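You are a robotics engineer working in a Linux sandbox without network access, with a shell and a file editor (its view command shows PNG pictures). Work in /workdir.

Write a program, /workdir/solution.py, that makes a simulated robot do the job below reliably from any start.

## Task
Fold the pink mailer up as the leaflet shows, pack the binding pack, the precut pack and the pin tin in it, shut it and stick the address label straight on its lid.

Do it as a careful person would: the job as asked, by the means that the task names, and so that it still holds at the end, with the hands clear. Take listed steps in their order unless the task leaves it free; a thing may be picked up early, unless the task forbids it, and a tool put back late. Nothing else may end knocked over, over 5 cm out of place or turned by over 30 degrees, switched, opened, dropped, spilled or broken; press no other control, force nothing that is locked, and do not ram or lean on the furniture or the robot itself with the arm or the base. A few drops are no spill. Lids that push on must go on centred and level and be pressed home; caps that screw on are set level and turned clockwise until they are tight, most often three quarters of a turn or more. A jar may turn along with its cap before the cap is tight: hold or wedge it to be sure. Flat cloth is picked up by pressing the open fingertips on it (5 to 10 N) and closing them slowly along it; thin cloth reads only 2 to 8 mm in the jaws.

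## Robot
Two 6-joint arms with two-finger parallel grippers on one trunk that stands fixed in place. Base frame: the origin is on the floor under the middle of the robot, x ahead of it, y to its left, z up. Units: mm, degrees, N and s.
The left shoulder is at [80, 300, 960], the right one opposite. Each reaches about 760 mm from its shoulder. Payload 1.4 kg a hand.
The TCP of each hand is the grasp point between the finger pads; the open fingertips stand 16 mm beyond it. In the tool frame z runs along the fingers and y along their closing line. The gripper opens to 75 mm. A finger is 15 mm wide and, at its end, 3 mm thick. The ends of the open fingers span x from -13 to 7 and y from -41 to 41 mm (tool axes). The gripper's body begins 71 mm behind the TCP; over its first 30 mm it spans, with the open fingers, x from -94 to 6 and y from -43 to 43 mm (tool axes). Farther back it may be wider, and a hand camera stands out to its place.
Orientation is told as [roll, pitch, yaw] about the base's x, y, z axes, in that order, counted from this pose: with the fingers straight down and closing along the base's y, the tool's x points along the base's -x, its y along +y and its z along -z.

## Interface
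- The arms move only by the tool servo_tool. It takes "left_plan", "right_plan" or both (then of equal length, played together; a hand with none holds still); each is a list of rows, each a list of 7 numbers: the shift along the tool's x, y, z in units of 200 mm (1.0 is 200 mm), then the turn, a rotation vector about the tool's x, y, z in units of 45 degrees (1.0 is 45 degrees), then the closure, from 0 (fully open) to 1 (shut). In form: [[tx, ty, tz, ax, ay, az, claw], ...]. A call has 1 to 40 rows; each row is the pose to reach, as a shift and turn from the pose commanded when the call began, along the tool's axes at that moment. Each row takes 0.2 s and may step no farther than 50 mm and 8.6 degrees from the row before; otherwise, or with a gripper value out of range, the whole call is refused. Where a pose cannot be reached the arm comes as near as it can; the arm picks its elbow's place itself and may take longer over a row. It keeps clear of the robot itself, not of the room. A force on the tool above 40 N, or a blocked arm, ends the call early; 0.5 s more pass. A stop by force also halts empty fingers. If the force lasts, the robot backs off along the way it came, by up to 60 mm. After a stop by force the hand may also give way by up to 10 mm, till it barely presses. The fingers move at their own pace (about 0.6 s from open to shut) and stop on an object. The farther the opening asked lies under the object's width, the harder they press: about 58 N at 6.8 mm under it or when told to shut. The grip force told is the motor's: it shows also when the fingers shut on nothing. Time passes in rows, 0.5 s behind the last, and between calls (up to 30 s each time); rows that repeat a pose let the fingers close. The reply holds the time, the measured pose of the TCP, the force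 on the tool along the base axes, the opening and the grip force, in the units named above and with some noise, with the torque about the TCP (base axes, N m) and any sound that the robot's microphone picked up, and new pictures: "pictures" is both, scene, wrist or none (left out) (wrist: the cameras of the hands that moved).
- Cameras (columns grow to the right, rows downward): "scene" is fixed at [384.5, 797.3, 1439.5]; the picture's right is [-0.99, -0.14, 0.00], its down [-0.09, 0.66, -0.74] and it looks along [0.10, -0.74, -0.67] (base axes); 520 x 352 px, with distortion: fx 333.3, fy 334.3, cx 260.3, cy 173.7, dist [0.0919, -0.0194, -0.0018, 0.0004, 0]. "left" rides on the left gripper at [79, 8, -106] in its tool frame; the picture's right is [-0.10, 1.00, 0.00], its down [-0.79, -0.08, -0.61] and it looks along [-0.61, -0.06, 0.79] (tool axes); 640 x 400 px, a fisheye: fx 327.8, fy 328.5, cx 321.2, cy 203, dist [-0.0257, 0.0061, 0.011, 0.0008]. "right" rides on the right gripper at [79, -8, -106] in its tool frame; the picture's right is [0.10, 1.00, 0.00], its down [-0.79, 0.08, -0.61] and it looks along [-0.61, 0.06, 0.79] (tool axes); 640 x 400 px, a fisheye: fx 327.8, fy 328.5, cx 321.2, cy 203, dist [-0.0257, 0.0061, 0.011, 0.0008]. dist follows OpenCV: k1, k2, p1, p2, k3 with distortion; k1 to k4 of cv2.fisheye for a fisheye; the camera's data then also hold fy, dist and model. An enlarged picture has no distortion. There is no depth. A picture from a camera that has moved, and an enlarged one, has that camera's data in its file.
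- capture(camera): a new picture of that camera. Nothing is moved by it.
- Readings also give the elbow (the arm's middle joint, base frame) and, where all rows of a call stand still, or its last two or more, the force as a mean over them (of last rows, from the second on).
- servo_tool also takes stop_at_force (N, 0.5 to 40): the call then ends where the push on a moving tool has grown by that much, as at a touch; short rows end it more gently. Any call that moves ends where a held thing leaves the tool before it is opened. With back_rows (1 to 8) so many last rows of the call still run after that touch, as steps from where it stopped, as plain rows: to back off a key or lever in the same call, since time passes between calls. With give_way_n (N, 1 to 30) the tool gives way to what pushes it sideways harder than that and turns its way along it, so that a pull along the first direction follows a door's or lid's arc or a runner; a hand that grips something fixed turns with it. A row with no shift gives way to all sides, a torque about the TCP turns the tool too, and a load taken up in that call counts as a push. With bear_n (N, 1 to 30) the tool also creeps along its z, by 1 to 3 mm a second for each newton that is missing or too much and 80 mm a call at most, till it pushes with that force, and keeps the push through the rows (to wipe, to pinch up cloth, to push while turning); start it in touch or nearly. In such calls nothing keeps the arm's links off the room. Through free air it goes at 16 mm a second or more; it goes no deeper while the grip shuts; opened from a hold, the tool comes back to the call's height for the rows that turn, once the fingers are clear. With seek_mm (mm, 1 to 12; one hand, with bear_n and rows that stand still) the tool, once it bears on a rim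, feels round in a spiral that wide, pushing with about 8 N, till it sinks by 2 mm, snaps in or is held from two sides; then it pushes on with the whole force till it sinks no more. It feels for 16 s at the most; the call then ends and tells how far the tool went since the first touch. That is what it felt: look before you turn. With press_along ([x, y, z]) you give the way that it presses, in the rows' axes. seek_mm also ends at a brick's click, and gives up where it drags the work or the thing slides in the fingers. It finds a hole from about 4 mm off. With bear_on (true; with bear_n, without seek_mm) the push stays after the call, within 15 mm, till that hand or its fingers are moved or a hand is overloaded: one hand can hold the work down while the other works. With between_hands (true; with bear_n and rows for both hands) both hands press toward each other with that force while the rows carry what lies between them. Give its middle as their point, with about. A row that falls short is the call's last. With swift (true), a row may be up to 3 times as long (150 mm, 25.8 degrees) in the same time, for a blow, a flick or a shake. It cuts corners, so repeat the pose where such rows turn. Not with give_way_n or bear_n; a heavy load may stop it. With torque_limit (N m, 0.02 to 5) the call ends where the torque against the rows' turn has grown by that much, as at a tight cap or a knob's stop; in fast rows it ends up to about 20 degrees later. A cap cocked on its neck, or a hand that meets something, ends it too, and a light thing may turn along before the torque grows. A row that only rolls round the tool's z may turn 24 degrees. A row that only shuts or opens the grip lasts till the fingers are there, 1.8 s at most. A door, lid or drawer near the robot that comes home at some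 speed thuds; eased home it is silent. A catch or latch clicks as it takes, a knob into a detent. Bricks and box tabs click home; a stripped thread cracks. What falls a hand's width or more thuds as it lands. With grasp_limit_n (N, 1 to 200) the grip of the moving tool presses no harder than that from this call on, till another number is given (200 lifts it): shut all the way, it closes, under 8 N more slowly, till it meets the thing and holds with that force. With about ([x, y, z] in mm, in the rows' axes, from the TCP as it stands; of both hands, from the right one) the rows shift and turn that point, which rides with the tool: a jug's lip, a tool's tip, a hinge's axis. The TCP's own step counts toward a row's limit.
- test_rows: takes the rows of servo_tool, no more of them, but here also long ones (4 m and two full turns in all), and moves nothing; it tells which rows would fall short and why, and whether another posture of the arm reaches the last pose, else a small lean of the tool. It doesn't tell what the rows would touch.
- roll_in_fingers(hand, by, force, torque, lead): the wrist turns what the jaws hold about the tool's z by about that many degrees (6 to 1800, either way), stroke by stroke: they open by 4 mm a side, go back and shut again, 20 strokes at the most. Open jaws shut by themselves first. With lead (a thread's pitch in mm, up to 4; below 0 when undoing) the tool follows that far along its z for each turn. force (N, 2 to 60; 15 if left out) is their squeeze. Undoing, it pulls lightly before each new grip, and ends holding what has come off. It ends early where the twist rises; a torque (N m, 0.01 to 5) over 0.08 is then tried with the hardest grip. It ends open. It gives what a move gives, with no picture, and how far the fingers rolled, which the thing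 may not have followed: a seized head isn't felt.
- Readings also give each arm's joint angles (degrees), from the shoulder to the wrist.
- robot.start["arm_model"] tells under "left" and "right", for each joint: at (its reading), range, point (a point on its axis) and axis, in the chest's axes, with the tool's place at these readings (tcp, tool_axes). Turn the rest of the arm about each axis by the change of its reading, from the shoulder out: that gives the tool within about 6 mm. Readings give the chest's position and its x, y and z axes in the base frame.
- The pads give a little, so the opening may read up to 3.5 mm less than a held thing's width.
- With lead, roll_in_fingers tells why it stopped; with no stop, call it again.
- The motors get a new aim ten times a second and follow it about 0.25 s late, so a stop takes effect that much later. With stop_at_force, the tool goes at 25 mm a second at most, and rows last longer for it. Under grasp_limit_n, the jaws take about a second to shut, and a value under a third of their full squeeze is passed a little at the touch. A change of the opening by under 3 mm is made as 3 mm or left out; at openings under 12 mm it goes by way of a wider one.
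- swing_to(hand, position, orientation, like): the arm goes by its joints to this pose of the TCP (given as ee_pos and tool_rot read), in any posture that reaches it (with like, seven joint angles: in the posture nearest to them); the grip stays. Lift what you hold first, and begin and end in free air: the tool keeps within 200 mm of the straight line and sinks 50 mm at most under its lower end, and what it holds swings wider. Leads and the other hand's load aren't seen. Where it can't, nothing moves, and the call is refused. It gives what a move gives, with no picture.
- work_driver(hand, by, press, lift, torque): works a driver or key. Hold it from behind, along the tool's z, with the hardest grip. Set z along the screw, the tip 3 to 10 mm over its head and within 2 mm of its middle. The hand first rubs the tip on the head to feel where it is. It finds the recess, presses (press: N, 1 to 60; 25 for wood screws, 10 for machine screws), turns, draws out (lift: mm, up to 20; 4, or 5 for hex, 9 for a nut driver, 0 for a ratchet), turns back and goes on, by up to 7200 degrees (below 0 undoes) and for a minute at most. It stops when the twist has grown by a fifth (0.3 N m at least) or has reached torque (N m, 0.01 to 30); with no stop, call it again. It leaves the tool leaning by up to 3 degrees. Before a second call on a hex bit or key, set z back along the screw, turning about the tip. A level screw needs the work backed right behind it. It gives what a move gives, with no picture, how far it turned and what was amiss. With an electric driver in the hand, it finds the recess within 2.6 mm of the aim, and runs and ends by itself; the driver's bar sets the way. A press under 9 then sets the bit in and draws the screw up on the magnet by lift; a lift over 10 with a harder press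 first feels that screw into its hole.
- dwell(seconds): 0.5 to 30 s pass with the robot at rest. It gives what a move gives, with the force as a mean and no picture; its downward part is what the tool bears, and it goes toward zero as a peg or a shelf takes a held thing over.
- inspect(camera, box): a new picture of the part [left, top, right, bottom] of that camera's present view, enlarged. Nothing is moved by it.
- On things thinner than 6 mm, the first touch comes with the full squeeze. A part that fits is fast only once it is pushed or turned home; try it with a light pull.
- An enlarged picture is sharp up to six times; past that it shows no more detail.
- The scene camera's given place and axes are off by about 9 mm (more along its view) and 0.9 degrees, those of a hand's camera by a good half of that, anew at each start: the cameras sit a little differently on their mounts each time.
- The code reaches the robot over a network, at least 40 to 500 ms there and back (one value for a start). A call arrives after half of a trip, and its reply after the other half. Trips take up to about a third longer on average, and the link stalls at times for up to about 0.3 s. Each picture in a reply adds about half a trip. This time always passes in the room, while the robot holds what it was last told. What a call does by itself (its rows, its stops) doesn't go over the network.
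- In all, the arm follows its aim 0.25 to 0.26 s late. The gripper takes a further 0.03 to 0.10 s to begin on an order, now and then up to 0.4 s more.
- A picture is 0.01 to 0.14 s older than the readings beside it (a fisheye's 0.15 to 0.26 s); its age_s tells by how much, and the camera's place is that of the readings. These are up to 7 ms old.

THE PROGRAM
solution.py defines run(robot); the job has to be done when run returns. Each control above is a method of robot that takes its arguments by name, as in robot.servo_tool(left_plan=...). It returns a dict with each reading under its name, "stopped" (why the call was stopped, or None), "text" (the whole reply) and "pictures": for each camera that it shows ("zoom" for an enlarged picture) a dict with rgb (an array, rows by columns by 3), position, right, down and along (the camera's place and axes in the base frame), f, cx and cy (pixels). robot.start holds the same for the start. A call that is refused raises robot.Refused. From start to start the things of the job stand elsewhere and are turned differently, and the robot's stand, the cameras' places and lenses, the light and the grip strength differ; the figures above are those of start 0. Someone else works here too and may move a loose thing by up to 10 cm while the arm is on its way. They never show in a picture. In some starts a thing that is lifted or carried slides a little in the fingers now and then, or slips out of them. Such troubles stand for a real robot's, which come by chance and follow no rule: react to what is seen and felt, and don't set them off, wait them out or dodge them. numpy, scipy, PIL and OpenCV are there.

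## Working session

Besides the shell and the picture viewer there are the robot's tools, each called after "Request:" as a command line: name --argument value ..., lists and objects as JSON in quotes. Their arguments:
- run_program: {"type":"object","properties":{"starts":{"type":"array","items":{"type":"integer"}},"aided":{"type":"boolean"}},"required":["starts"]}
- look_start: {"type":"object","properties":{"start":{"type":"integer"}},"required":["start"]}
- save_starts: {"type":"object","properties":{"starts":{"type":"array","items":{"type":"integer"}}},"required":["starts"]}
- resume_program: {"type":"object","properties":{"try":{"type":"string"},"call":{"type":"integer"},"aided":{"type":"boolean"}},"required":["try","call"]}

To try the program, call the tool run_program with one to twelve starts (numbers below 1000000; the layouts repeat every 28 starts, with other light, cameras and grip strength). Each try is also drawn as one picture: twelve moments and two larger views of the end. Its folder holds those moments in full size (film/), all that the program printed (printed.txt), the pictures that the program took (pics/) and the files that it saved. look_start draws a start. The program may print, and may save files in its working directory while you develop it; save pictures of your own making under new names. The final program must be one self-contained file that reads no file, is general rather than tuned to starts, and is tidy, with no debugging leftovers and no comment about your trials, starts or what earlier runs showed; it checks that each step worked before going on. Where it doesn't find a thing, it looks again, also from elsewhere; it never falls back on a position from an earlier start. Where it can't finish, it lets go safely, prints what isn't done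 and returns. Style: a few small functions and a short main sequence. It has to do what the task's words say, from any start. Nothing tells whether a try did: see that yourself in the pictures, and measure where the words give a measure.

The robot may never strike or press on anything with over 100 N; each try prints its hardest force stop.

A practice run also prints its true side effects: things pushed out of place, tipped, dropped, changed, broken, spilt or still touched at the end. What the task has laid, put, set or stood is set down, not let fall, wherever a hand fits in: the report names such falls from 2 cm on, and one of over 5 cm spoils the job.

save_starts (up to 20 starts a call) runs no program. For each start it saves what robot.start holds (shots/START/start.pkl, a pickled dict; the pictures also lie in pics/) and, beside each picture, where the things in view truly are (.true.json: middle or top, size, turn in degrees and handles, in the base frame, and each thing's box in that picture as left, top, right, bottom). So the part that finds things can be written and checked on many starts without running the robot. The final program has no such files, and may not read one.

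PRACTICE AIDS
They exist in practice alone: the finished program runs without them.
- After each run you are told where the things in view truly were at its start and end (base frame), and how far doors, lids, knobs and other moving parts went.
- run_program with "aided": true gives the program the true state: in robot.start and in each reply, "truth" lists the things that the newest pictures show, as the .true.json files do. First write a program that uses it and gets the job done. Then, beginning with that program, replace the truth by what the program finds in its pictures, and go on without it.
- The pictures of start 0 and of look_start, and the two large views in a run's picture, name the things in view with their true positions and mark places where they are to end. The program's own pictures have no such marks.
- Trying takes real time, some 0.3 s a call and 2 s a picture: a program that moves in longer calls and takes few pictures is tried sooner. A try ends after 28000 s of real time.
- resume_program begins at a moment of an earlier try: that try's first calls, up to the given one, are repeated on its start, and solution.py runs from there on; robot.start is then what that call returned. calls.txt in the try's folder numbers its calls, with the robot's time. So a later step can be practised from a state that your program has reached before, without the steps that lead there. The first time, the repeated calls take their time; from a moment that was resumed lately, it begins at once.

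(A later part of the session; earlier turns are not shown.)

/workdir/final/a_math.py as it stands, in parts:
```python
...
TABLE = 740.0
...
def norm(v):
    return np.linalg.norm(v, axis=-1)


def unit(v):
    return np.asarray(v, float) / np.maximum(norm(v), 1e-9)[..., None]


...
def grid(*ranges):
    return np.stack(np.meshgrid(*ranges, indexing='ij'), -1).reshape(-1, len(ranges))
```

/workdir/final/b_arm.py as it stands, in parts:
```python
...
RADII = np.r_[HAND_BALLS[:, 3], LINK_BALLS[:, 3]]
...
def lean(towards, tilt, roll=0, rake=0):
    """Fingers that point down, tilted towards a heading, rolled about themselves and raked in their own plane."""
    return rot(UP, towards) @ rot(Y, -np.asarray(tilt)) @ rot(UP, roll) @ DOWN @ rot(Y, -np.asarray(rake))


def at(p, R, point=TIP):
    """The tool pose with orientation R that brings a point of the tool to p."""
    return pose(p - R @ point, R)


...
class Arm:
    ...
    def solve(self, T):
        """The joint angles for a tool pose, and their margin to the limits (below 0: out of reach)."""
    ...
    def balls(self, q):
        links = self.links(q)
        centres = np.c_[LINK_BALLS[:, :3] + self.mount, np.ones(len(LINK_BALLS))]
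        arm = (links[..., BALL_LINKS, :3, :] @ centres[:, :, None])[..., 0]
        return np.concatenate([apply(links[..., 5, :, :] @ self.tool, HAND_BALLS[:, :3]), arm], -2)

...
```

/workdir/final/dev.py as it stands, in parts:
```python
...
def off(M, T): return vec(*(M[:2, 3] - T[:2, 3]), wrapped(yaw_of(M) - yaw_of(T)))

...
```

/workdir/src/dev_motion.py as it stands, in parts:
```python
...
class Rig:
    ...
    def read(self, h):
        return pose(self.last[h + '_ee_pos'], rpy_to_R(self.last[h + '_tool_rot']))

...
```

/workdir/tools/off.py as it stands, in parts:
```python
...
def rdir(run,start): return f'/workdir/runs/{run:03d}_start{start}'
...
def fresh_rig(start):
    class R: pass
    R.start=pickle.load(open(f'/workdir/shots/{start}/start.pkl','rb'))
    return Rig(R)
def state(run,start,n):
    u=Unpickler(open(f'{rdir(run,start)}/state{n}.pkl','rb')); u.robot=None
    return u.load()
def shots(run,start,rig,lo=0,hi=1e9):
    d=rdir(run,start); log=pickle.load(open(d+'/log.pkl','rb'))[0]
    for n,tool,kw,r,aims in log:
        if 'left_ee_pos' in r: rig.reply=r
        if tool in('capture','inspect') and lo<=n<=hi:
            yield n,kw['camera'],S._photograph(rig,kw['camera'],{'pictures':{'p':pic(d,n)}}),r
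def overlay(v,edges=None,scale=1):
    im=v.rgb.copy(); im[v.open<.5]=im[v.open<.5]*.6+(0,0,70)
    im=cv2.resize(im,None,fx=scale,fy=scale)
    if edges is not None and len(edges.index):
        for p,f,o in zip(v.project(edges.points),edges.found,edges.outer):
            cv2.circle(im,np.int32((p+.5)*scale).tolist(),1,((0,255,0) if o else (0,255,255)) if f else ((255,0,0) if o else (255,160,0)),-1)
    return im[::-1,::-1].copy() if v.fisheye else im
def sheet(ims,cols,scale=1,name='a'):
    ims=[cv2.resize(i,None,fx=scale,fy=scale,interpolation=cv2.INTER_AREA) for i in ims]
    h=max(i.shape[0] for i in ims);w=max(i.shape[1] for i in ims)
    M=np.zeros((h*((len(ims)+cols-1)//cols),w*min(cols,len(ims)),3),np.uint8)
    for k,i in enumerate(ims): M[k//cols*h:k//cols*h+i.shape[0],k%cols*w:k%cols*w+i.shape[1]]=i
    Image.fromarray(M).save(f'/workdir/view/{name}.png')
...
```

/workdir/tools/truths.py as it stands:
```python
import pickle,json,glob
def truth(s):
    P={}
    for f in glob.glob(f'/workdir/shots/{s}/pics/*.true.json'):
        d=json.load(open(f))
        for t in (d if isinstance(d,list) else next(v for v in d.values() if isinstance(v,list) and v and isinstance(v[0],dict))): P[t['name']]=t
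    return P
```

Request:
run_program --starts '[1,4,5,10,14,20,22,25]' --aided true

```text
start 1: the program ran to its end; ended at 494 s after 254 calls; force stops 0; side effects: none; picture: runs/059_start1/film.png
truly, at the start (base frame, mm): pink mailer middle [480.0, 1.0, 741.0], turned 49.0 degrees; binding pack middle [279.0, -338.0, 748.0], turned 44.0 degrees; pink mailer inside top [477.0, 3.0, 742.0], turned 49.0 degrees; precut pack middle [478.0, 221.0, 748.0], turned -22.0 degrees; pin tin middle [502.0, 303.0, 748.0], turned -93.0 degrees; address label middle [484.0, -406.0, 815.0], turned -124.0 degrees; pink mailer lid middle [345.0, 116.0, 741.0], turned to 0.0 degrees (shut 90.0, open 0.0); pink mailer left inner wall middle [356.0, -144.0, 741.0], turned to 0.0 degrees (shut 90.0, open 0.0); pink mailer left wall top middle [378.0, -119.0, 741.0], turned to 0.0 degrees (shut 90.0, open 0.0); pink mailer left lid wing middle [274.0, 35.0, 741.0], turned to 0.0 degrees (shut 90.0, open 0.0); pink mailer tuck flap middle [281.0, 172.0, 741.0], turned to -0.0 degrees (shut 90.0, open 0.0); pink mailer back wall middle [412.0, 59.0, 741.0], turned to -0.0 degrees (shut 90.0, open 0.0); pink mailer left outer wall middle [399.0, -94.0, 741.0], turned to -0.0 degrees (shut 90.0, open 0.0); pink mailer left back ear middle [338.0, -31.0, 741.0], turned to 0.0 degrees (shut 90.0, open 0.0); pink mailer left front ear middle [471.0, -145.0, 741.0], turned to -0.0 degrees (shut 90.0, open 0.0); pink mailer right lid wing middle [415.0, 200.0, 741.0], turned to 0.0 degrees (shut 90.0, open 0.0)
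truly, at the end (base frame, mm): pink mailer middle [480.0, 1.0, 741.0], turned 49.0 degrees; binding pack middle [279.0, -338.0, 748.0], turned 44.0 degrees; pink mailer inside top [477.0, 3.0, 742.0], turned 49.0 degrees; precut pack middle [478.0, 221.0, 748.0], turned -22.0 degrees; pin tin middle [502.0, 303.0, 748.0], turned -93.0 degrees; address label middle [484.0, -406.0, 815.0], turned -124.0 degrees; cone pin middle [360.0, -675.0, 784.0], turned -90.0 degrees; cone pin middle [405.0, -675.0, 784.0], turned -90.0 degrees; thread guide middle [435.0, -578.0, 753.0], turned -180.0 degrees; cone pin middle [450.0, -675.0, 784.0], turned -90.0 degrees; label feeder middle [516.0, -427.0, 777.0], turned -124.0 degrees; square mast middle [500.0, -675.0, 834.0], turned -90.0 degrees; pink mailer tuck flap middle [281.0, 172.0, 741.0], turned to -0.0 degrees (shut 90.0, open 0.0); pink mailer right lid wing middle [415.0, 200.0, 741.0], turned to 0.0 degrees (shut 90.0, open 0.0); pink mailer left inner wall middle [356.0, -144.0, 741.0], turned to 0.0 degrees (shut 90.0, open 0.0)
truly, parts that move: pink mailer lid turns from 90 (shut) to 0 (open) degrees: 0 at the start, 0 to 0 on the way, 0 at the end; pink mailer left inner wall turns from 90 (shut) to 0 (open) degrees: 0 at the start, 0 to 0 on the way, 0 at the end; pink mailer left wall top turns from 90 (shut) to 0 (open) degrees: 0 at the start, 0 to 0 on the way, 0 at the end; pink mailer left lid wing turns from 90 (shut) to 0 (open) degrees: 0 at the start, 0 to 0 on the way, 0 at the end; pink mailer tuck flap turns from 90 (shut) to 0 (open) degrees: -0 at the start, -0 to -0 on the way, -0 at the end; pink mailer back wall turns from 90 (shut) to 0 (open) degrees: -0 at the start, -0 to -0 on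 the way, -0 at the end; pink mailer left outer wall turns from 90 (shut) to 0 (open) degrees: -0 at the start, -0 to -0 on the way, -0 at the end; pink mailer left back ear turns from 90 (shut) to 0 (open) degrees: 0 at the start, 0 to 0 on the way, 0 at the end

start 4: the program ran to its end; ended at 280 s after 141 calls; force stops 0; side effects: none; picture: runs/059_start4/film.png
truly, at the start (base frame, mm): pink mailer middle [437.0, 52.0, 741.0], turned -52.0 degrees; binding pack middle [590.0, -334.0, 748.0], turned -160.0 degrees; pink mailer inside top [440.0, 54.0, 742.0], turned -52.0 degrees; precut pack middle [613.0, 144.0, 750.0], turned -99.0 degrees; pin tin middle [562.0, 261.0, 750.0], turned 102.0 degrees; address label middle [694.0, -376.0, 815.0], turned -89.0 degrees; pink mailer left front ear middle [295.0, 89.0, 741.0], turned to -0.0 degrees (shut 90.0, open 0.0); pink mailer left outer wall middle [360.0, 149.0, 741.0], turned to 0.0 degrees (shut 90.0, open 0.0); pink mailer left wall top middle [339.0, 175.0, 741.0], turned to -0.0 degrees (shut 90.0, open 0.0); pink mailer left inner wall middle [319.0, 201.0, 741.0], turned to -0.0 degrees (shut 90.0, open 0.0); pink mailer front wall middle [367.0, -4.0, 741.0], turned to 0.0 degrees (shut 90.0, open 0.0); pink mailer left back ear middle [433.0, 198.0, 741.0], turned to 0.0 degrees (shut 90.0, open 0.0); pink mailer right front ear middle [440.0, -95.0, 741.0], turned to -0.0 degrees (shut 90.0, open 0.0); pink mailer back wall middle [507.0, 107.0, 741.0], turned to -0.0 degrees (shut 90.0, open 0.0); pink mailer left lid wing middle [510.0, 248.0, 741.0], turned to 0.0 degrees (shut 90.0, open 0.0); pink mailer right outer wall middle [514.0, -46.0, 741.0], turned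 to -0.0 degrees (shut 90.0, open 0.0)
truly, at the end (base frame, mm): pink mailer middle [437.0, 52.0, 741.0], turned -52.0 degrees; binding pack middle [590.0, -334.0, 748.0], turned -160.0 degrees; pink mailer inside top [440.0, 54.0, 742.0], turned -52.0 degrees; precut pack middle [613.0, 144.0, 750.0], turned -99.0 degrees; pin tin middle [562.0, 261.0, 750.0], turned 102.0 degrees; address label middle [694.0, -376.0, 815.0], turned -89.0 degrees; cone pin middle [460.0, -675.0, 784.0], turned -90.0 degrees; pink mailer left inner wall middle [319.0, 201.0, 741.0], turned to -0.0 degrees (shut 90.0, open 0.0); cone pin middle [505.0, -675.0, 784.0], turned -90.0 degrees; thread guide middle [535.0, -578.0, 753.0], turned -180.0 degrees; pink mailer left wall top middle [339.0, 175.0, 741.0], turned to -0.0 degrees (shut 90.0, open 0.0); cone pin middle [550.0, -675.0, 784.0], turned -90.0 degrees; pink mailer left back ear middle [433.0, 198.0, 741.0], turned to 0.0 degrees (shut 90.0, open 0.0); pink mailer left outer wall middle [360.0, 149.0, 741.0], turned to 0.0 degrees (shut 90.0, open 0.0); square mast middle [600.0, -675.0, 834.0], turned -90.0 degrees
truly, parts that move: pink mailer left front ear turns from 90 (shut) to 0 (open) degrees: -0 at the start, -0 to -0 on the way, -0 at the end; pink mailer left outer wall turns from 90 (shut) to 0 (open) degrees: 0 at the start, 0 to 0 on the way, 0 at the end; pink mailer left wall top turns from 90 (shut) to 0 (open) degrees: -0 at the start, -0 to -0 on the way, -0 at the end; pink mailer left inner wall turns from 90 (shut) to 0 (open) degrees: -0 at the start, -0 to -0 on the way, -0 at the end; pink mailer front wall turns from 90 (shut) to 0 (open) degrees: 0 at the start, 0 to 0 on the way, 0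 at the end; pink mailer left back ear turns from 90 (shut) to 0 (open) degrees: 0 at the start, 0 to 0 on the way, 0 at the end; pink mailer right front ear turns from 90 (shut) to 0 (open) degrees: -0 at the start, -0 to -0 on the way, -0 at the end; pink mailer back wall turns from 90 (shut) to 0 (open) degrees: -0 at the start, -0 to -0 on the way, -0 at the end

start 5: the program ran to its end; ended at 245 s after 139 calls; force stops 0; side effects: none; picture: runs/059_start5/film.png
truly, at the start (base frame, mm): pink mailer middle [442.0, -127.0, 741.0], turned -95.0 degrees; binding pack middle [499.0, -459.0, 748.0], turned 156.0 degrees; pink mailer inside top [446.0, -128.0, 742.0], turned -95.0 degrees; precut pack middle [550.0, 180.0, 748.0], turned -150.0 degrees; pin tin middle [643.0, 91.0, 748.0], turned 71.0 degrees; address label middle [668.0, -369.0, 815.0], turned -89.0 degrees; pink mailer right front ear middle [344.0, -235.0, 741.0], turned to -0.0 degrees (shut 90.0, open 0.0); pink mailer right inner wall middle [425.0, -317.0, 741.0], turned to 0.0 degrees (shut 90.0, open 0.0); pink mailer right wall top middle [428.0, -284.0, 741.0], turned to 0.0 degrees (shut 90.0, open 0.0); pink mailer right outer wall middle [431.0, -251.0, 741.0], turned to -0.0 degrees (shut 90.0, open 0.0); pink mailer front wall middle [353.0, -119.0, 741.0], turned to 0.0 degrees (shut 90.0, open 0.0); pink mailer right back ear middle [519.0, -252.0, 741.0], turned to 0.0 degrees (shut 90.0, open 0.0); pink mailer back wall middle [531.0, -135.0, 741.0], turned to -0.0 degrees (shut 90.0, open 0.0); pink mailer right lid wing middle [611.0, -252.0, 741.0], turned to 0.0 degrees (shut 90.0, open 0.0); pink mailer left front ear middle [365.0,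 -3.0, 741.0], turned to -0.0 degrees (shut 90.0, open 0.0); pink mailer left outer wall middle [454.0, -3.0, 741.0], turned to -0.0 degrees (shut 90.0, open 0.0)
truly, at the end (base frame, mm): pink mailer middle [442.0, -127.0, 741.0], turned -95.0 degrees; binding pack middle [499.0, -459.0, 748.0], turned 156.0 degrees; pink mailer inside top [446.0, -128.0, 742.0], turned -95.0 degrees; precut pack middle [550.0, 180.0, 748.0], turned -150.0 degrees; pin tin middle [643.0, 91.0, 748.0], turned 71.0 degrees; address label middle [668.0, -369.0, 815.0], turned -89.0 degrees; pink mailer right inner wall middle [425.0, -317.0, 741.0], turned to 0.0 degrees (shut 90.0, open 0.0); pink mailer right front ear middle [344.0, -235.0, 741.0], turned to -0.0 degrees (shut 90.0, open 0.0); pink mailer right wall top middle [428.0, -284.0, 741.0], turned to 0.0 degrees (shut 90.0, open 0.0); pink mailer right outer wall middle [431.0, -251.0, 741.0], turned to -0.0 degrees (shut 90.0, open 0.0); cone pin middle [510.0, -725.0, 784.0], turned -90.0 degrees; pink mailer right back ear middle [519.0, -252.0, 741.0], turned to 0.0 degrees (shut 90.0, open 0.0)
truly, parts that move: pink mailer right front ear turns from 90 (shut) to 0 (open) degrees: -0 at the start, -0 to -0 on the way, -0 at the end; pink mailer right inner wall turns from 90 (shut) to 0 (open) degrees: 0 at the start, 0 to 0 on the way, 0 at the end; pink mailer right wall top turns from 90 (shut) to 0 (open) degrees: 0 at the start, 0 to 0 on the way, 0 at the end; pink mailer right outer wall turns from 90 (shut) to 0 (open) degrees: -0 at the start, -0 to -0 on the way, -0 at the end; pink mailer front wall turns from 90 (shut) to 0 (open) degrees: 0 at the start, 0 to 0 on the way, 0 at the end; pink mailer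 right back ear turns from 90 (shut) to 0 (open) degrees: 0 at the start, 0 to 0 on the way, 0 at the end; pink mailer back wall turns from 90 (shut) to 0 (open) degrees: -0 at the start, -0 to -0 on the way, -0 at the end; pink mailer right lid wing turns from 90 (shut) to 0 (open) degrees: 0 at the start, 0 to 0 on the way, 0 at the end

start 10: the program ran to its end; ended at 287 s after 144 calls; force stops 0; side effects: none; picture: runs/059_start10/film.png
truly, at the start (base frame, mm): pink mailer middle [383.0, -60.0, 741.0], turned -122.0 degrees; binding pack middle [276.0, -255.0, 750.0], turned 96.0 degrees; pink mailer inside top [387.0, -62.0, 742.0], turned -122.0 degrees; precut pack middle [306.0, 237.0, 748.0], turned -13.0 degrees; pin tin middle [412.0, 251.0, 748.0], turned 76.0 degrees; address label middle [492.0, -374.0, 815.0], turned -116.0 degrees; pink mailer right wall top middle [301.0, -194.0, 741.0], turned to -0.0 degrees (shut 90.0, open 0.0); pink mailer right outer wall middle [318.0, -166.0, 741.0], turned to -0.0 degrees (shut 90.0, open 0.0); pink mailer left front ear middle [370.0, 86.0, 741.0], turned to -0.0 degrees (shut 90.0, open 0.0); pink mailer right back ear middle [397.0, -205.0, 741.0], turned to 0.0 degrees (shut 90.0, open 0.0); pink mailer right inner wall middle [283.0, -222.0, 741.0], turned to -0.0 degrees (shut 90.0, open 0.0); pink mailer front wall middle [308.0, -13.0, 741.0], turned to 0.0 degrees (shut 90.0, open 0.0); pink mailer right front ear middle [247.0, -113.0, 741.0], turned to -0.0 degrees (shut 90.0, open 0.0); pink mailer left outer wall middle [449.0, 46.0, 741.0], turned to -0.0 degrees (shut 90.0, open 0.0); pink mailer right lid wing middle [479.0, -246.0, 741.0], turned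 to 0.0 degrees (shut 90.0, open 0.0); pink mailer back wall middle [460.0, -107.0, 741.0], turned to -0.0 degrees (shut 90.0, open 0.0)
truly, at the end (base frame, mm): pink mailer middle [383.0, -60.0, 741.0], turned -122.0 degrees; binding pack middle [276.0, -255.0, 750.0], turned 96.0 degrees; pink mailer inside top [387.0, -62.0, 742.0], turned -122.0 degrees; precut pack middle [306.0, 237.0, 748.0], turned -13.0 degrees; pin tin middle [412.0, 251.0, 748.0], turned 76.0 degrees; address label middle [492.0, -374.0, 815.0], turned -116.0 degrees; cone pin middle [410.0, -625.0, 784.0], turned -90.0 degrees; cone pin middle [455.0, -625.0, 784.0], turned -90.0 degrees; thread guide middle [485.0, -528.0, 753.0], turned -180.0 degrees; cone pin middle [500.0, -625.0, 784.0], turned -90.0 degrees; pink mailer right inner wall middle [283.0, -222.0, 741.0], turned to -0.0 degrees (shut 90.0, open 0.0); label feeder middle [526.0, -391.0, 777.0], turned -116.0 degrees; square mast middle [550.0, -625.0, 834.0], turned -90.0 degrees; pink mailer right wall top middle [301.0, -194.0, 741.0], turned to -0.0 degrees (shut 90.0, open 0.0); pink mailer right back ear middle [397.0, -205.0, 741.0], turned to 0.0 degrees (shut 90.0, open 0.0); pink mailer right outer wall middle [318.0, -166.0, 741.0], turned to -0.0 degrees (shut 90.0, open 0.0)
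truly, parts that move: pink mailer right wall top turns from 90 (shut) to 0 (open) degrees: -0 at the start, -0 to -0 on the way, -0 at the end; pink mailer right outer wall turns from 90 (shut) to 0 (open) degrees: -0 at the start, -0 to -0 on the way, -0 at the end; pink mailer left front ear turns from 90 (shut) to 0 (open) degrees: -0 at the start, -0 to -0 on the way, -0 at the end; pink mailer right back ear turns from 90 (shut) to 0 (open) degrees: 0 at the start, 0 to 0 on the way, 0 at the end; pink mailer right inner wall turns from 90 (shut) to 0 (open) degrees: -0 at the start, -0 to -0 on the way, -0 at the end; pink mailer front wall turns from 90 (shut) to 0 (open) degrees: 0 at the start, 0 to 0 on the way, 0 at the end; pink mailer right front ear turns from 90 (shut) to 0 (open) degrees: -0 at the start, -0 to -0 on the way, -0 at the end; pink mailer left outer wall turns from 90 (shut) to 0 (open) degrees: -0 at the start, -0 to -0 on the way, -0 at the end

start 14: the program ran to its end; ended at 244 s after 138 calls; force stops 0; side effects: none; picture: runs/059_start14/film.png
truly, at the start (base frame, mm): pink mailer middle [495.0, 171.0, 741.0], turned -156.0 degrees; binding pack middle [400.0, -237.0, 748.0], turned 116.0 degrees; pink mailer inside top [496.0, 167.0, 742.0], turned -156.0 degrees; precut pack middle [354.0, 319.0, 748.0], turned -120.0 degrees; pin tin middle [478.0, 367.0, 748.0], turned -148.0 degrees; address label middle [523.0, -287.0, 815.0], turned -94.0 degrees; pink mailer right front ear middle [352.0, 204.0, 741.0], turned to -0.0 degrees (shut 90.0, open 0.0); pink mailer front wall middle [459.0, 252.0, 741.0], turned to 0.0 degrees (shut 90.0, open 0.0); pink mailer right outer wall middle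 [381.0, 121.0, 741.0], turned to -0.0 degrees (shut 90.0, open 0.0); pink mailer right inner wall middle [320.0, 94.0, 741.0], turned to 0.0 degrees (shut 90.0, open 0.0); pink mailer right wall top middle [350.0, 108.0, 741.0], turned to 0.0 degrees (shut 90.0, open 0.0); pink mailer right back ear middle [423.0, 43.0, 741.0], turned to 0.0 degrees (shut 90.0, open 0.0); pink mailer left front ear middle [567.0, 298.0, 741.0], turned to -0.0 degrees (shut 90.0, open 0.0); pink mailer right lid wing middle [467.0, -37.0, 741.0], turned to 0.0 degrees (shut 90.0, open 0.0); pink mailer left outer wall middle [609.0, 221.0, 741.0], turned to -0.0 degrees (shut 90.0, open 0.0); pink mailer back wall middle [531.0, 89.0, 741.0], turned to -0.0 degrees (shut 90.0, open 0.0)
truly, at the end (base frame, mm): pink mailer middle [495.0, 171.0, 741.0], turned -156.0 degrees; binding pack middle [400.0, -237.0, 748.0], turned 116.0 degrees; pink mailer inside top [496.0, 167.0, 742.0], turned -156.0 degrees; precut pack middle [354.0, 319.0, 748.0], turned -120.0 degrees; pin tin middle [478.0, 367.0, 748.0], turned -148.0 degrees; address label middle [523.0, -287.0, 815.0], turned -94.0 degrees; cone pin middle [410.0, -575.0, 784.0], turned -90.0 degrees; thread guide middle [485.0, -478.0, 753.0], turned -180.0 degrees; pink mailer right front ear middle [352.0, 204.0, 741.0], turned to -0.0 degrees (shut 90.0, open 0.0); square mast middle [550.0, -575.0, 834.0], turned -90.0 degrees; pink mailer front wall middle [459.0, 252.0, 741.0], turned to 0.0 degrees (shut 90.0, open 0.0); pink mailer left front ear middle [567.0, 298.0, 741.0], turned to -0.0 degrees (shut 90.0, open 0.0)
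truly, parts that move: pink mailer right front ear turns from 90 (shut) to 0 (open) degrees: -0 at the start, -0 to -0 on the way, -0 at the end; pink mailer front wall turns from 90 (shut) to 0 (open) degrees: 0 at the start, 0 to 0 on the way, 0 at the end; pink mailer right outer wall turns from 90 (shut) to 0 (open) degrees: -0 at the start, -0 to -0 on the way, -0 at the end; pink mailer right inner wall turns from 90 (shut) to 0 (open) degrees: 0 at the start, 0 to 0 on the way, 0 at the end; pink mailer right wall top turns from 90 (shut) to 0 (open) degrees: 0 at the start, 0 to 0 on the way, 0 at the end; pink mailer right back ear turns from 90 (shut) to 0 (open) degrees: 0 at the start, 0 to 0 on the way, 0 at the end; pink mailer left front ear turns from 90 (shut) to 0 (open) degrees: -0 at the start, -0 to -0 on the way, -0 at the end; pink mailer right lid wing turns from 90 (shut) to 0 (open) degrees: 0 at the start, 0 to 0 on the way, 0 at the end

start 20: the program ran to its end; ended at 257 s after 145 calls; force stops 0; side effects: none; picture: runs/059_start20/film.png
truly, at the start (base frame, mm): pink mailer middle [447.0, -48.0, 741.0], turned -58.0 degrees; binding pack middle [345.0, -317.0, 748.0], turned 28.0 degrees; pink mailer inside top [451.0, -46.0, 742.0], turned -58.0 degrees; precut pack middle [384.0, 217.0, 748.0], turned -15.0 degrees; pin tin middle [476.0, 208.0, 748.0], turned -159.0 degrees; address label middle [465.0, -429.0, 815.0], turned -64.0 degrees; pink mailer left inner wall middle [347.0, 114.0, 741.0], turned to 0.0 degrees (shut 90.0, open 0.0); pink mailer left wall top middle [365.0, 86.0, 741.0], turned to 0.0 degrees (shut 90.0, open 0.0); pink mailer left outer wall middle [382.0, 57.0, 741.0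], turned to -0.0 degrees (shut 90.0, open 0.0); pink mailer left front ear middle [311.0, 5.0, 741.0], turned to -0.0 degrees (shut 90.0, open 0.0); pink mailer right front ear middle [434.0, -194.0, 741.0], turned to -0.0 degrees (shut 90.0, open 0.0); pink mailer left back ear middle [461.0, 97.0, 741.0], turned to 0.0 degrees (shut 90.0, open 0.0); pink mailer front wall middle [372.0, -95.0, 741.0], turned to 0.0 degrees (shut 90.0, open 0.0); pink mailer right outer wall middle [513.0, -154.0, 741.0], turned to -0.0 degrees (shut 90.0, open 0.0); label feeder middle [499.0, -412.0, 777.0], turned -64.0 degrees; pink mailer right wall top middle [530.0, -183.0, 741.0], turned to 0.0 degrees (shut 90.0, open 0.0)
truly, at the end (base frame, mm): pink mailer middle [447.0, -48.0, 741.0], turned -58.0 degrees; binding pack middle [345.0, -317.0, 748.0], turned 28.0 degrees; pink mailer inside top [451.0, -46.0, 742.0], turned -58.0 degrees; precut pack middle [384.0, 217.0, 748.0], turned -15.0 degrees; pin tin middle [476.0, 208.0, 748.0], turned -159.0 degrees; address label middle [465.0, -429.0, 815.0], turned -64.0 degrees; cone pin middle [410.0, -675.0, 784.0], turned -90.0 degrees; cone pin middle [455.0, -675.0, 784.0], turned -90.0 degrees; label feeder middle [499.0, -412.0, 777.0], turned -64.0 degrees; thread guide middle [485.0, -578.0, 753.0], turned -180.0 degrees; cone pin middle [500.0, -675.0, 784.0], turned -90.0 degrees; square mast middle [550.0, -675.0, 834.0], turned -90.0 degrees; pink mailer right front ear middle [434.0, -194.0, 741.0], turned to -0.0 degrees (shut 90.0, open 0.0); pink mailer left inner wall middle [347.0, 114.0, 741.0], turned to 0.0 degrees (shut 90.0, open 0.0)
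truly, parts that move: pink mailer left inner wall turns from 90 (shut) to 0 (open) degrees: 0 at the start, 0 to 0 on the way, 0 at the end; pink mailer left wall top turns from 90 (shut) to 0 (open) degrees: 0 at the start, 0 to 0 on the way, 0 at the end; pink mailer left outer wall turns from 90 (shut) to 0 (open) degrees: -0 at the start, -0 to -0 on the way, -0 at the end; pink mailer left front ear turns from 90 (shut) to 0 (open) degrees: -0 at the start, -0 to -0 on the way, -0 at the end; pink mailer right front ear turns from 90 (shut) to 0 (open) degrees: -0 at the start, -0 to -0 on the way, -0 at the end; pink mailer left back ear turns from 90 (shut) to 0 (open) degrees: 0 at the start, 0 to 0 on the way, 0 at the end; pink mailer front wall turns from 90 (shut) to 0 (open) degrees: 0 at the start, 0 to 0 on the way, 0 at the end; pink mailer right outer wall turns from 90 (shut) to 0 (open) degrees: -0 at the start, -0 to -0 on the way, -0 at the end

start 22: the program ran to its end; ended at 288 s after 141 calls; force stops 0; side effects: none; picture: runs/059_start22/film.png
truly, at the start (base frame, mm): pink mailer middle [410.0, 107.0, 741.0], turned -94.0 degrees; binding pack middle [388.0, -349.0, 748.0], turned -93.0 degrees; pink mailer inside top [414.0, 107.0, 742.0], turned -94.0 degrees; precut pack middle [647.0, 327.0, 748.0], turned -62.0 degrees; pin tin middle [411.0, 309.0, 750.0], turned -84.0 degrees; address label middle [641.0, -188.0, 815.0], turned -118.0 degrees; pink mailer right front ear middle [314.0, -3.0, 741.0], turned to -0.0 degrees (shut 90.0, open 0.0); pink mailer front wall middle [321.0, 113.0, 741.0], turned to 0.0 degrees (shut 90.0, open 0.0); pink mailer right inner wall middle [397.0, -83.0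, 741.0], turned to 0.0 degrees (shut 90.0, open 0.0); pink mailer right wall top middle [399.0, -50.0, 741.0], turned to 0.0 degrees (shut 90.0, open 0.0); pink mailer right outer wall middle [401.0, -17.0, 741.0], turned to -0.0 degrees (shut 90.0, open 0.0); pink mailer left front ear middle [331.0, 230.0, 741.0], turned to -0.0 degrees (shut 90.0, open 0.0); pink mailer left outer wall middle [419.0, 231.0, 741.0], turned to -0.0 degrees (shut 90.0, open 0.0); pink mailer left wall top middle [422.0, 264.0, 741.0], turned to -0.0 degrees (shut 90.0, open 0.0); pink mailer right back ear middle [490.0, -16.0, 741.0], turned to 0.0 degrees (shut 90.0, open 0.0); pink mailer back wall middle [500.0, 101.0, 741.0], turned to -0.0 degrees (shut 90.0, open 0.0)
truly, at the end (base frame, mm): pink mailer middle [410.0, 107.0, 741.0], turned -94.0 degrees; binding pack middle [388.0, -349.0, 748.0], turned -93.0 degrees; pink mailer inside top [414.0, 107.0, 742.0], turned -94.0 degrees; precut pack middle [647.0, 327.0, 748.0], turned -62.0 degrees; pin tin middle [411.0, 309.0, 750.0], turned -84.0 degrees; address label middle [641.0, -188.0, 815.0], turned -118.0 degrees; cone pin middle [460.0, -575.0, 784.0], turned -90.0 degrees; thread guide middle [535.0, -478.0, 753.0], turned -180.0 degrees; pink mailer left front ear middle [331.0, 230.0, 741.0], turned to -0.0 degrees (shut 90.0, open 0.0); pink mailer left inner wall middle [424.0, 297.0, 741.0], turned to -0.0 degrees (shut 90.0, open 0.0); pink mailer left wall top middle [422.0, 264.0, 741.0], turned to -0.0 degrees (shut 90.0, open 0.0); square mast middle [600.0, -575.0, 834.0], turned -90.0 degrees; pink mailer left outer wall middle [419.0, 231.0, 741.0], turned to -0.0 degrees (shut 90.0, open 0.0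)
truly, parts that move: pink mailer right front ear turns from 90 (shut) to 0 (open) degrees: -0 at the start, -0 to -0 on the way, -0 at the end; pink mailer front wall turns from 90 (shut) to 0 (open) degrees: 0 at the start, 0 to 0 on the way, 0 at the end; pink mailer right inner wall turns from 90 (shut) to 0 (open) degrees: 0 at the start, 0 to 0 on the way, 0 at the end; pink mailer right wall top turns from 90 (shut) to 0 (open) degrees: 0 at the start, 0 to 0 on the way, 0 at the end; pink mailer right outer wall turns from 90 (shut) to 0 (open) degrees: -0 at the start, -0 to -0 on the way, -0 at the end; pink mailer left front ear turns from 90 (shut) to 0 (open) degrees: -0 at the start, -0 to -0 on the way, -0 at the end; pink mailer left outer wall turns from 90 (shut) to 0 (open) degrees: -0 at the start, -0 to -0 on the way, -0 at the end; pink mailer left wall top turns from 90 (shut) to 0 (open) degrees: -0 at the start, -0 to -0 on the way, -0 at the end

start 25: the program ran to its end; ended at 284 s after 139 calls; force stops 0; side effects: none; picture: runs/059_start25/film.png
truly, at the start (base frame, mm): pink mailer middle [512.0, 158.0, 741.0], turned 133.0 degrees; binding pack middle [526.0, -164.0, 748.0], turned -35.0 degrees; pink mailer inside top [509.0, 155.0, 742.0], turned 133.0 degrees; precut pack middle [539.0, 403.0, 748.0], turned -169.0 degrees; pin tin middle [719.0, 289.0, 748.0], turned 127.0 degrees; address label middle [703.0, -185.0, 815.0], turned -96.0 degrees; pink mailer tuck flap middle [318.0, -20.0, 741.0], turned to -0.0 degrees (shut 90.0, open 0.0); pink mailer lid middle [381.0, 37.0, 741.0], turned to -0.0 degrees (shut 90.0, open 0.0); pink mailer right back ear middle [368.0, 184.0, 741.0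], turned to 0.0 degrees (shut 90.0, open 0.0); pink mailer right lid wing middle [306.0, 116.0, 741.0], turned to 0.0 degrees (shut 90.0, open 0.0); pink mailer right inner wall middle [382.0, 298.0, 741.0], turned to -0.0 degrees (shut 90.0, open 0.0); pink mailer left lid wing middle [453.0, -43.0, 741.0], turned to 0.0 degrees (shut 90.0, open 0.0); pink mailer right wall top middle [405.0, 274.0, 741.0], turned to -0.0 degrees (shut 90.0, open 0.0); pink mailer right outer wall middle [427.0, 249.0, 741.0], turned to -0.0 degrees (shut 90.0, open 0.0); pink mailer back wall middle [446.0, 97.0, 741.0], turned to -0.0 degrees (shut 90.0, open 0.0); pink mailer right front ear middle [497.0, 303.0, 741.0], turned to -0.0 degrees (shut 90.0, open 0.0)
truly, at the end (base frame, mm): pink mailer middle [512.0, 158.0, 741.0], turned 133.0 degrees; binding pack middle [526.0, -164.0, 748.0], turned -35.0 degrees; pink mailer inside top [509.0, 155.0, 742.0], turned 133.0 degrees; precut pack middle [539.0, 403.0, 748.0], turned -169.0 degrees; pin tin middle [719.0, 289.0, 748.0], turned 127.0 degrees; address label middle [703.0, -185.0, 815.0], turned -96.0 degrees; pink mailer right inner wall middle [382.0, 298.0, 741.0], turned to -0.0 degrees (shut 90.0, open 0.0); pink mailer right wall top middle [405.0, 274.0, 741.0], turned to -0.0 degrees (shut 90.0, open 0.0); pink mailer right outer wall middle [427.0, 249.0, 741.0], turned to -0.0 degrees (shut 90.0, open 0.0); pink mailer right front ear middle [497.0, 303.0, 741.0], turned to -0.0 degrees (shut 90.0, open 0.0); pink mailer right back ear middle [368.0, 184.0, 741.0], turned to 0.0 degrees (shut 90.0, open 0.0); thread guide middle [585.0, -428.0, 753.0], turned -180.0 degrees; pink mailer right lid wing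 middle [306.0, 116.0, 741.0], turned to 0.0 degrees (shut 90.0, open 0.0)
truly, parts that move: pink mailer tuck flap turns from 90 (shut) to 0 (open) degrees: -0 at the start, -0 to -0 on the way, -0 at the end; pink mailer lid turns from 90 (shut) to 0 (open) degrees: -0 at the start, -0 to -0 on the way, -0 at the end; pink mailer right back ear turns from 90 (shut) to 0 (open) degrees: 0 at the start, 0 to 0 on the way, 0 at the end; pink mailer right lid wing turns from 90 (shut) to 0 (open) degrees: 0 at the start, 0 to 0 on the way, 0 at the end; pink mailer right inner wall turns from 90 (shut) to 0 (open) degrees: -0 at the start, -0 to -0 on the way, -0 at the end; pink mailer left lid wing turns from 90 (shut) to 0 (open) degrees: 0 at the start, 0 to 0 on the way, 0 at the end; pink mailer right wall top turns from 90 (shut) to 0 (open) degrees: -0 at the start, -0 to -0 on the way, -0 at the end; pink mailer right outer wall turns from 90 (shut) to 0 (open) degrees: -0 at the start, -0 to -0 on the way, -0 at the end
```

```bash
cd /workdir; for s in 1 4 5 10 14 20 22 25; do cat runs/059_start$s/out.txt | cut -c1-200 | grep -v "^ \[" ; done; cat > /tmp/v2.py <<'EOF'
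exec(open('/workdir/tools/off.py').read())
ims=[]
for s in (1,4,25):
    n=int(sorted(glob.glob(rdir(59,s)+'/state*.pkl'),key=lambda f:int(f.split('state')[1][:-4]))[0].split('state')[1][:-4])
    rig=state(59,s,n)[0]
    for k,(c,cam,v,r) in enumerate(shots(59,s,rig,n+1)):
        if k in(0,1,2,3,5): ims.append(cv2.resize(overlay(v),(640,400)))
sheet(ims,5,.5)
EOF
python3 /tmp/v2.py
```

```text
cal 24 [-0.7 -0.7  0.4] 
== 0 cal done: call 223 t=428 cpu=19
== 1 over done: call 254 t=494 cpu=19
cal 25 [ 2.2 -5.7 -0.5] 
== 0 cal done: call 110 t=215 cpu=8
== 1 over done: call 141 t=280 cpu=8
cal 24 [11.  -3.  -0.7] 
== 0 cal done: call 108 t=183 cpu=7
== 1 over done: call 139 t=244 cpu=8
cal 25 [-4.3 -3.9 -0.5] 
== 0 cal done: call 113 t=220 cpu=9
== 1 over done: call 144 t=286 cpu=10
cal 25 [-4.6 13.3  1.3] 
== 0 cal done: call 107 t=180 cpu=8
== 1 over done: call 138 t=244 cpu=8
cal 25 [ 0.1 13.3  1.5] 
== 0 cal done: call 114 t=195 cpu=9
== 1 over done: call 145 t=257 cpu=10
cal 24 [  1.9 -12.   -2. ] 
== 0 cal done: call 110 t=221 cpu=7
== 1 over done: call 141 t=288 cpu=8
cal 25 [-5.5  4.3 -0. ] 
== 0 cal done: call 108 t=216 cpu=8
== 1 over done: call 139 t=284 cpu=8
```

View /workdir/view/a.png

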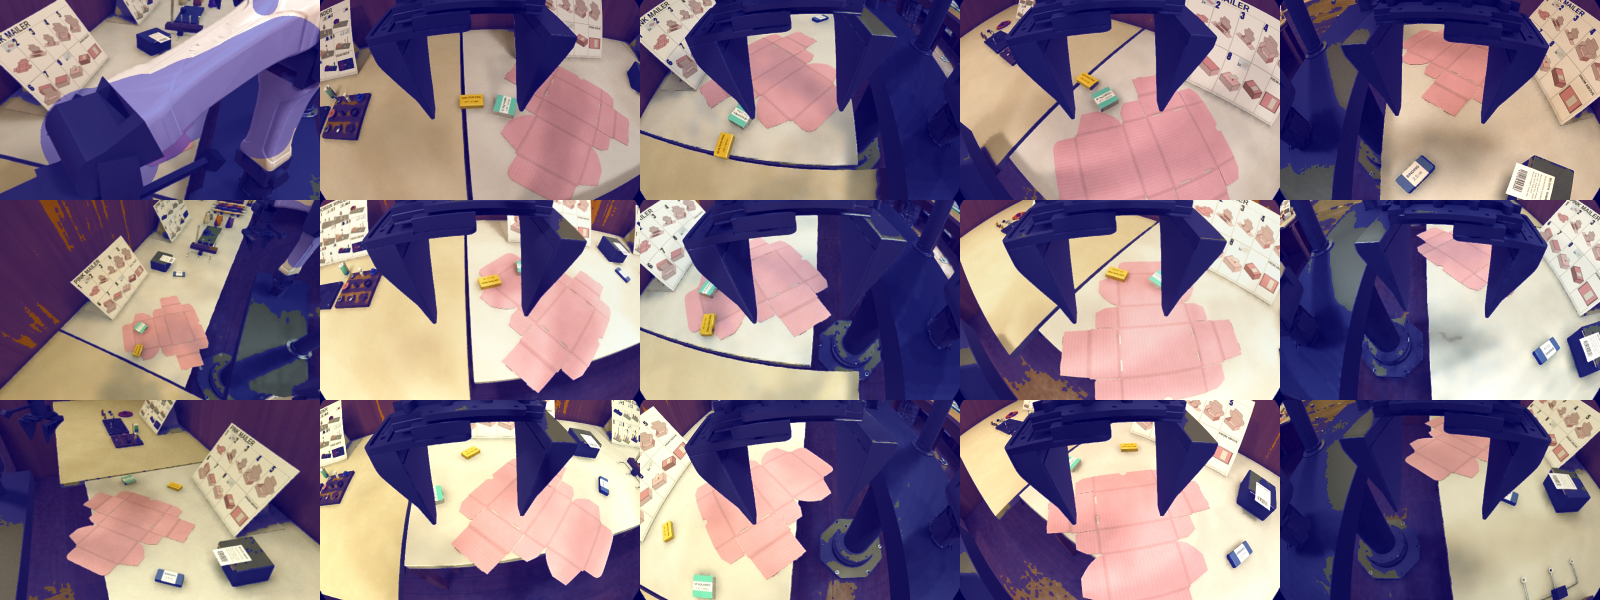

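```bash
cd /workdir; cat > /tmp/t9.py <<'EOF'
exec(open('/workdir/tools/off.py').read())
P=grid(range(260,660,50),range(-250,301,50),[TABLE+30])
C=[(220,490,950,50),(300,330,950,0),(260,170,950,-35),(100,540,950,80),(430,420,940,20),(480,520,900,28)]
for s in range(28):
    rig=fresh_rig(s); e=rig.scene.T[:3,3]; h=rig.left if e[1]>0 else rig.right
    out=[]
    for x,y,z,a in C:
        b=h.balls(h.solve(at((x,y*h.side,z),lean(a*h.side,0)))[0])
        d=norm(np.cross(unit(P-e)[:,None],b-e))-RADII
        out.append(int(100*(d.min(1)<10).mean()))
    print(s,e.round(),out)
EOF
python3 /tmp/t9.py
```

```text
0 [ 384.  797. 1440.] [2, 41, 5, 0, 66, 43]
1 [ 152.  662. 1388.] [83, 43, 18, 0, 60, 35]
2 [ 331.  778. 1566.] [4, 50, 11, 0, 59, 25]
3 [-214. 1023. 2026.] [38, 47, 35, 17, 32, 21]
4 [ 326.  487. 1606.] [0, 32, 25, 0, 14, 0]
5 [  247. -1134.  1552.] [39, 36, 9, 0, 37, 48]
6 [ 316.  616. 1606.] [0, 44, 18, 0, 32, 6]
7 [ 325.  620. 1618.] [0, 41, 19, 0, 32, 6]
8 [ 236.  938. 1674.] [18, 52, 14, 0, 55, 31]
9 [  80. 1071. 1563.] [71, 36, 6, 4, 35, 40]
10 [  -21. -1034.  1537.] [72, 35, 13, 37, 38, 39]
11 [ 209.  795. 1845.] [5, 39, 22, 0, 33, 11]
12 [ 274.  773. 1411.] [36, 45, 11, 0, 51, 42]
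13 [ 345.  662. 1583.] [0, 43, 14, 0, 38, 10]
14 [ 318. -696. 1319.] [9, 52, 7, 0, 42, 47]
15 [ 137. -753. 1936.] [1, 38, 33, 0, 20, 2]
16 [ 139. -630. 1538.] [11, 68, 32, 0, 43, 7]
17 [ 424.  587. 1584.] [0, 28, 11, 0, 30, 2]
18 [ 353.  637. 1421.] [0, 65, 11, 0, 68, 19]
19 [ 138.  760. 1331.] [84, 44, 5, 6, 18, 50]
20 [ 139.  536. 1372.] [45, 64, 28, 0, 65, 16]
21 [  69.  950. 1726.] [38, 55, 20, 0, 48, 27]
22 [ 335. -806. 1355.] [13, 43, 4, 0, 41, 56]
23 [  92.  543. 1332.] [93, 32, 30, 4, 57, 25]
24 [ 207.  499. 1520.] [0, 59, 34, 0, 32, 2]
25 [ 347. -562. 1406.] [0, 76, 14, 0, 51, 2]
26 [ 267.  604. 1562.] [0, 52, 22, 0, 37, 8]
27 [ 279.  547. 1711.] [0, 33, 28, 0, 18, 2]
```

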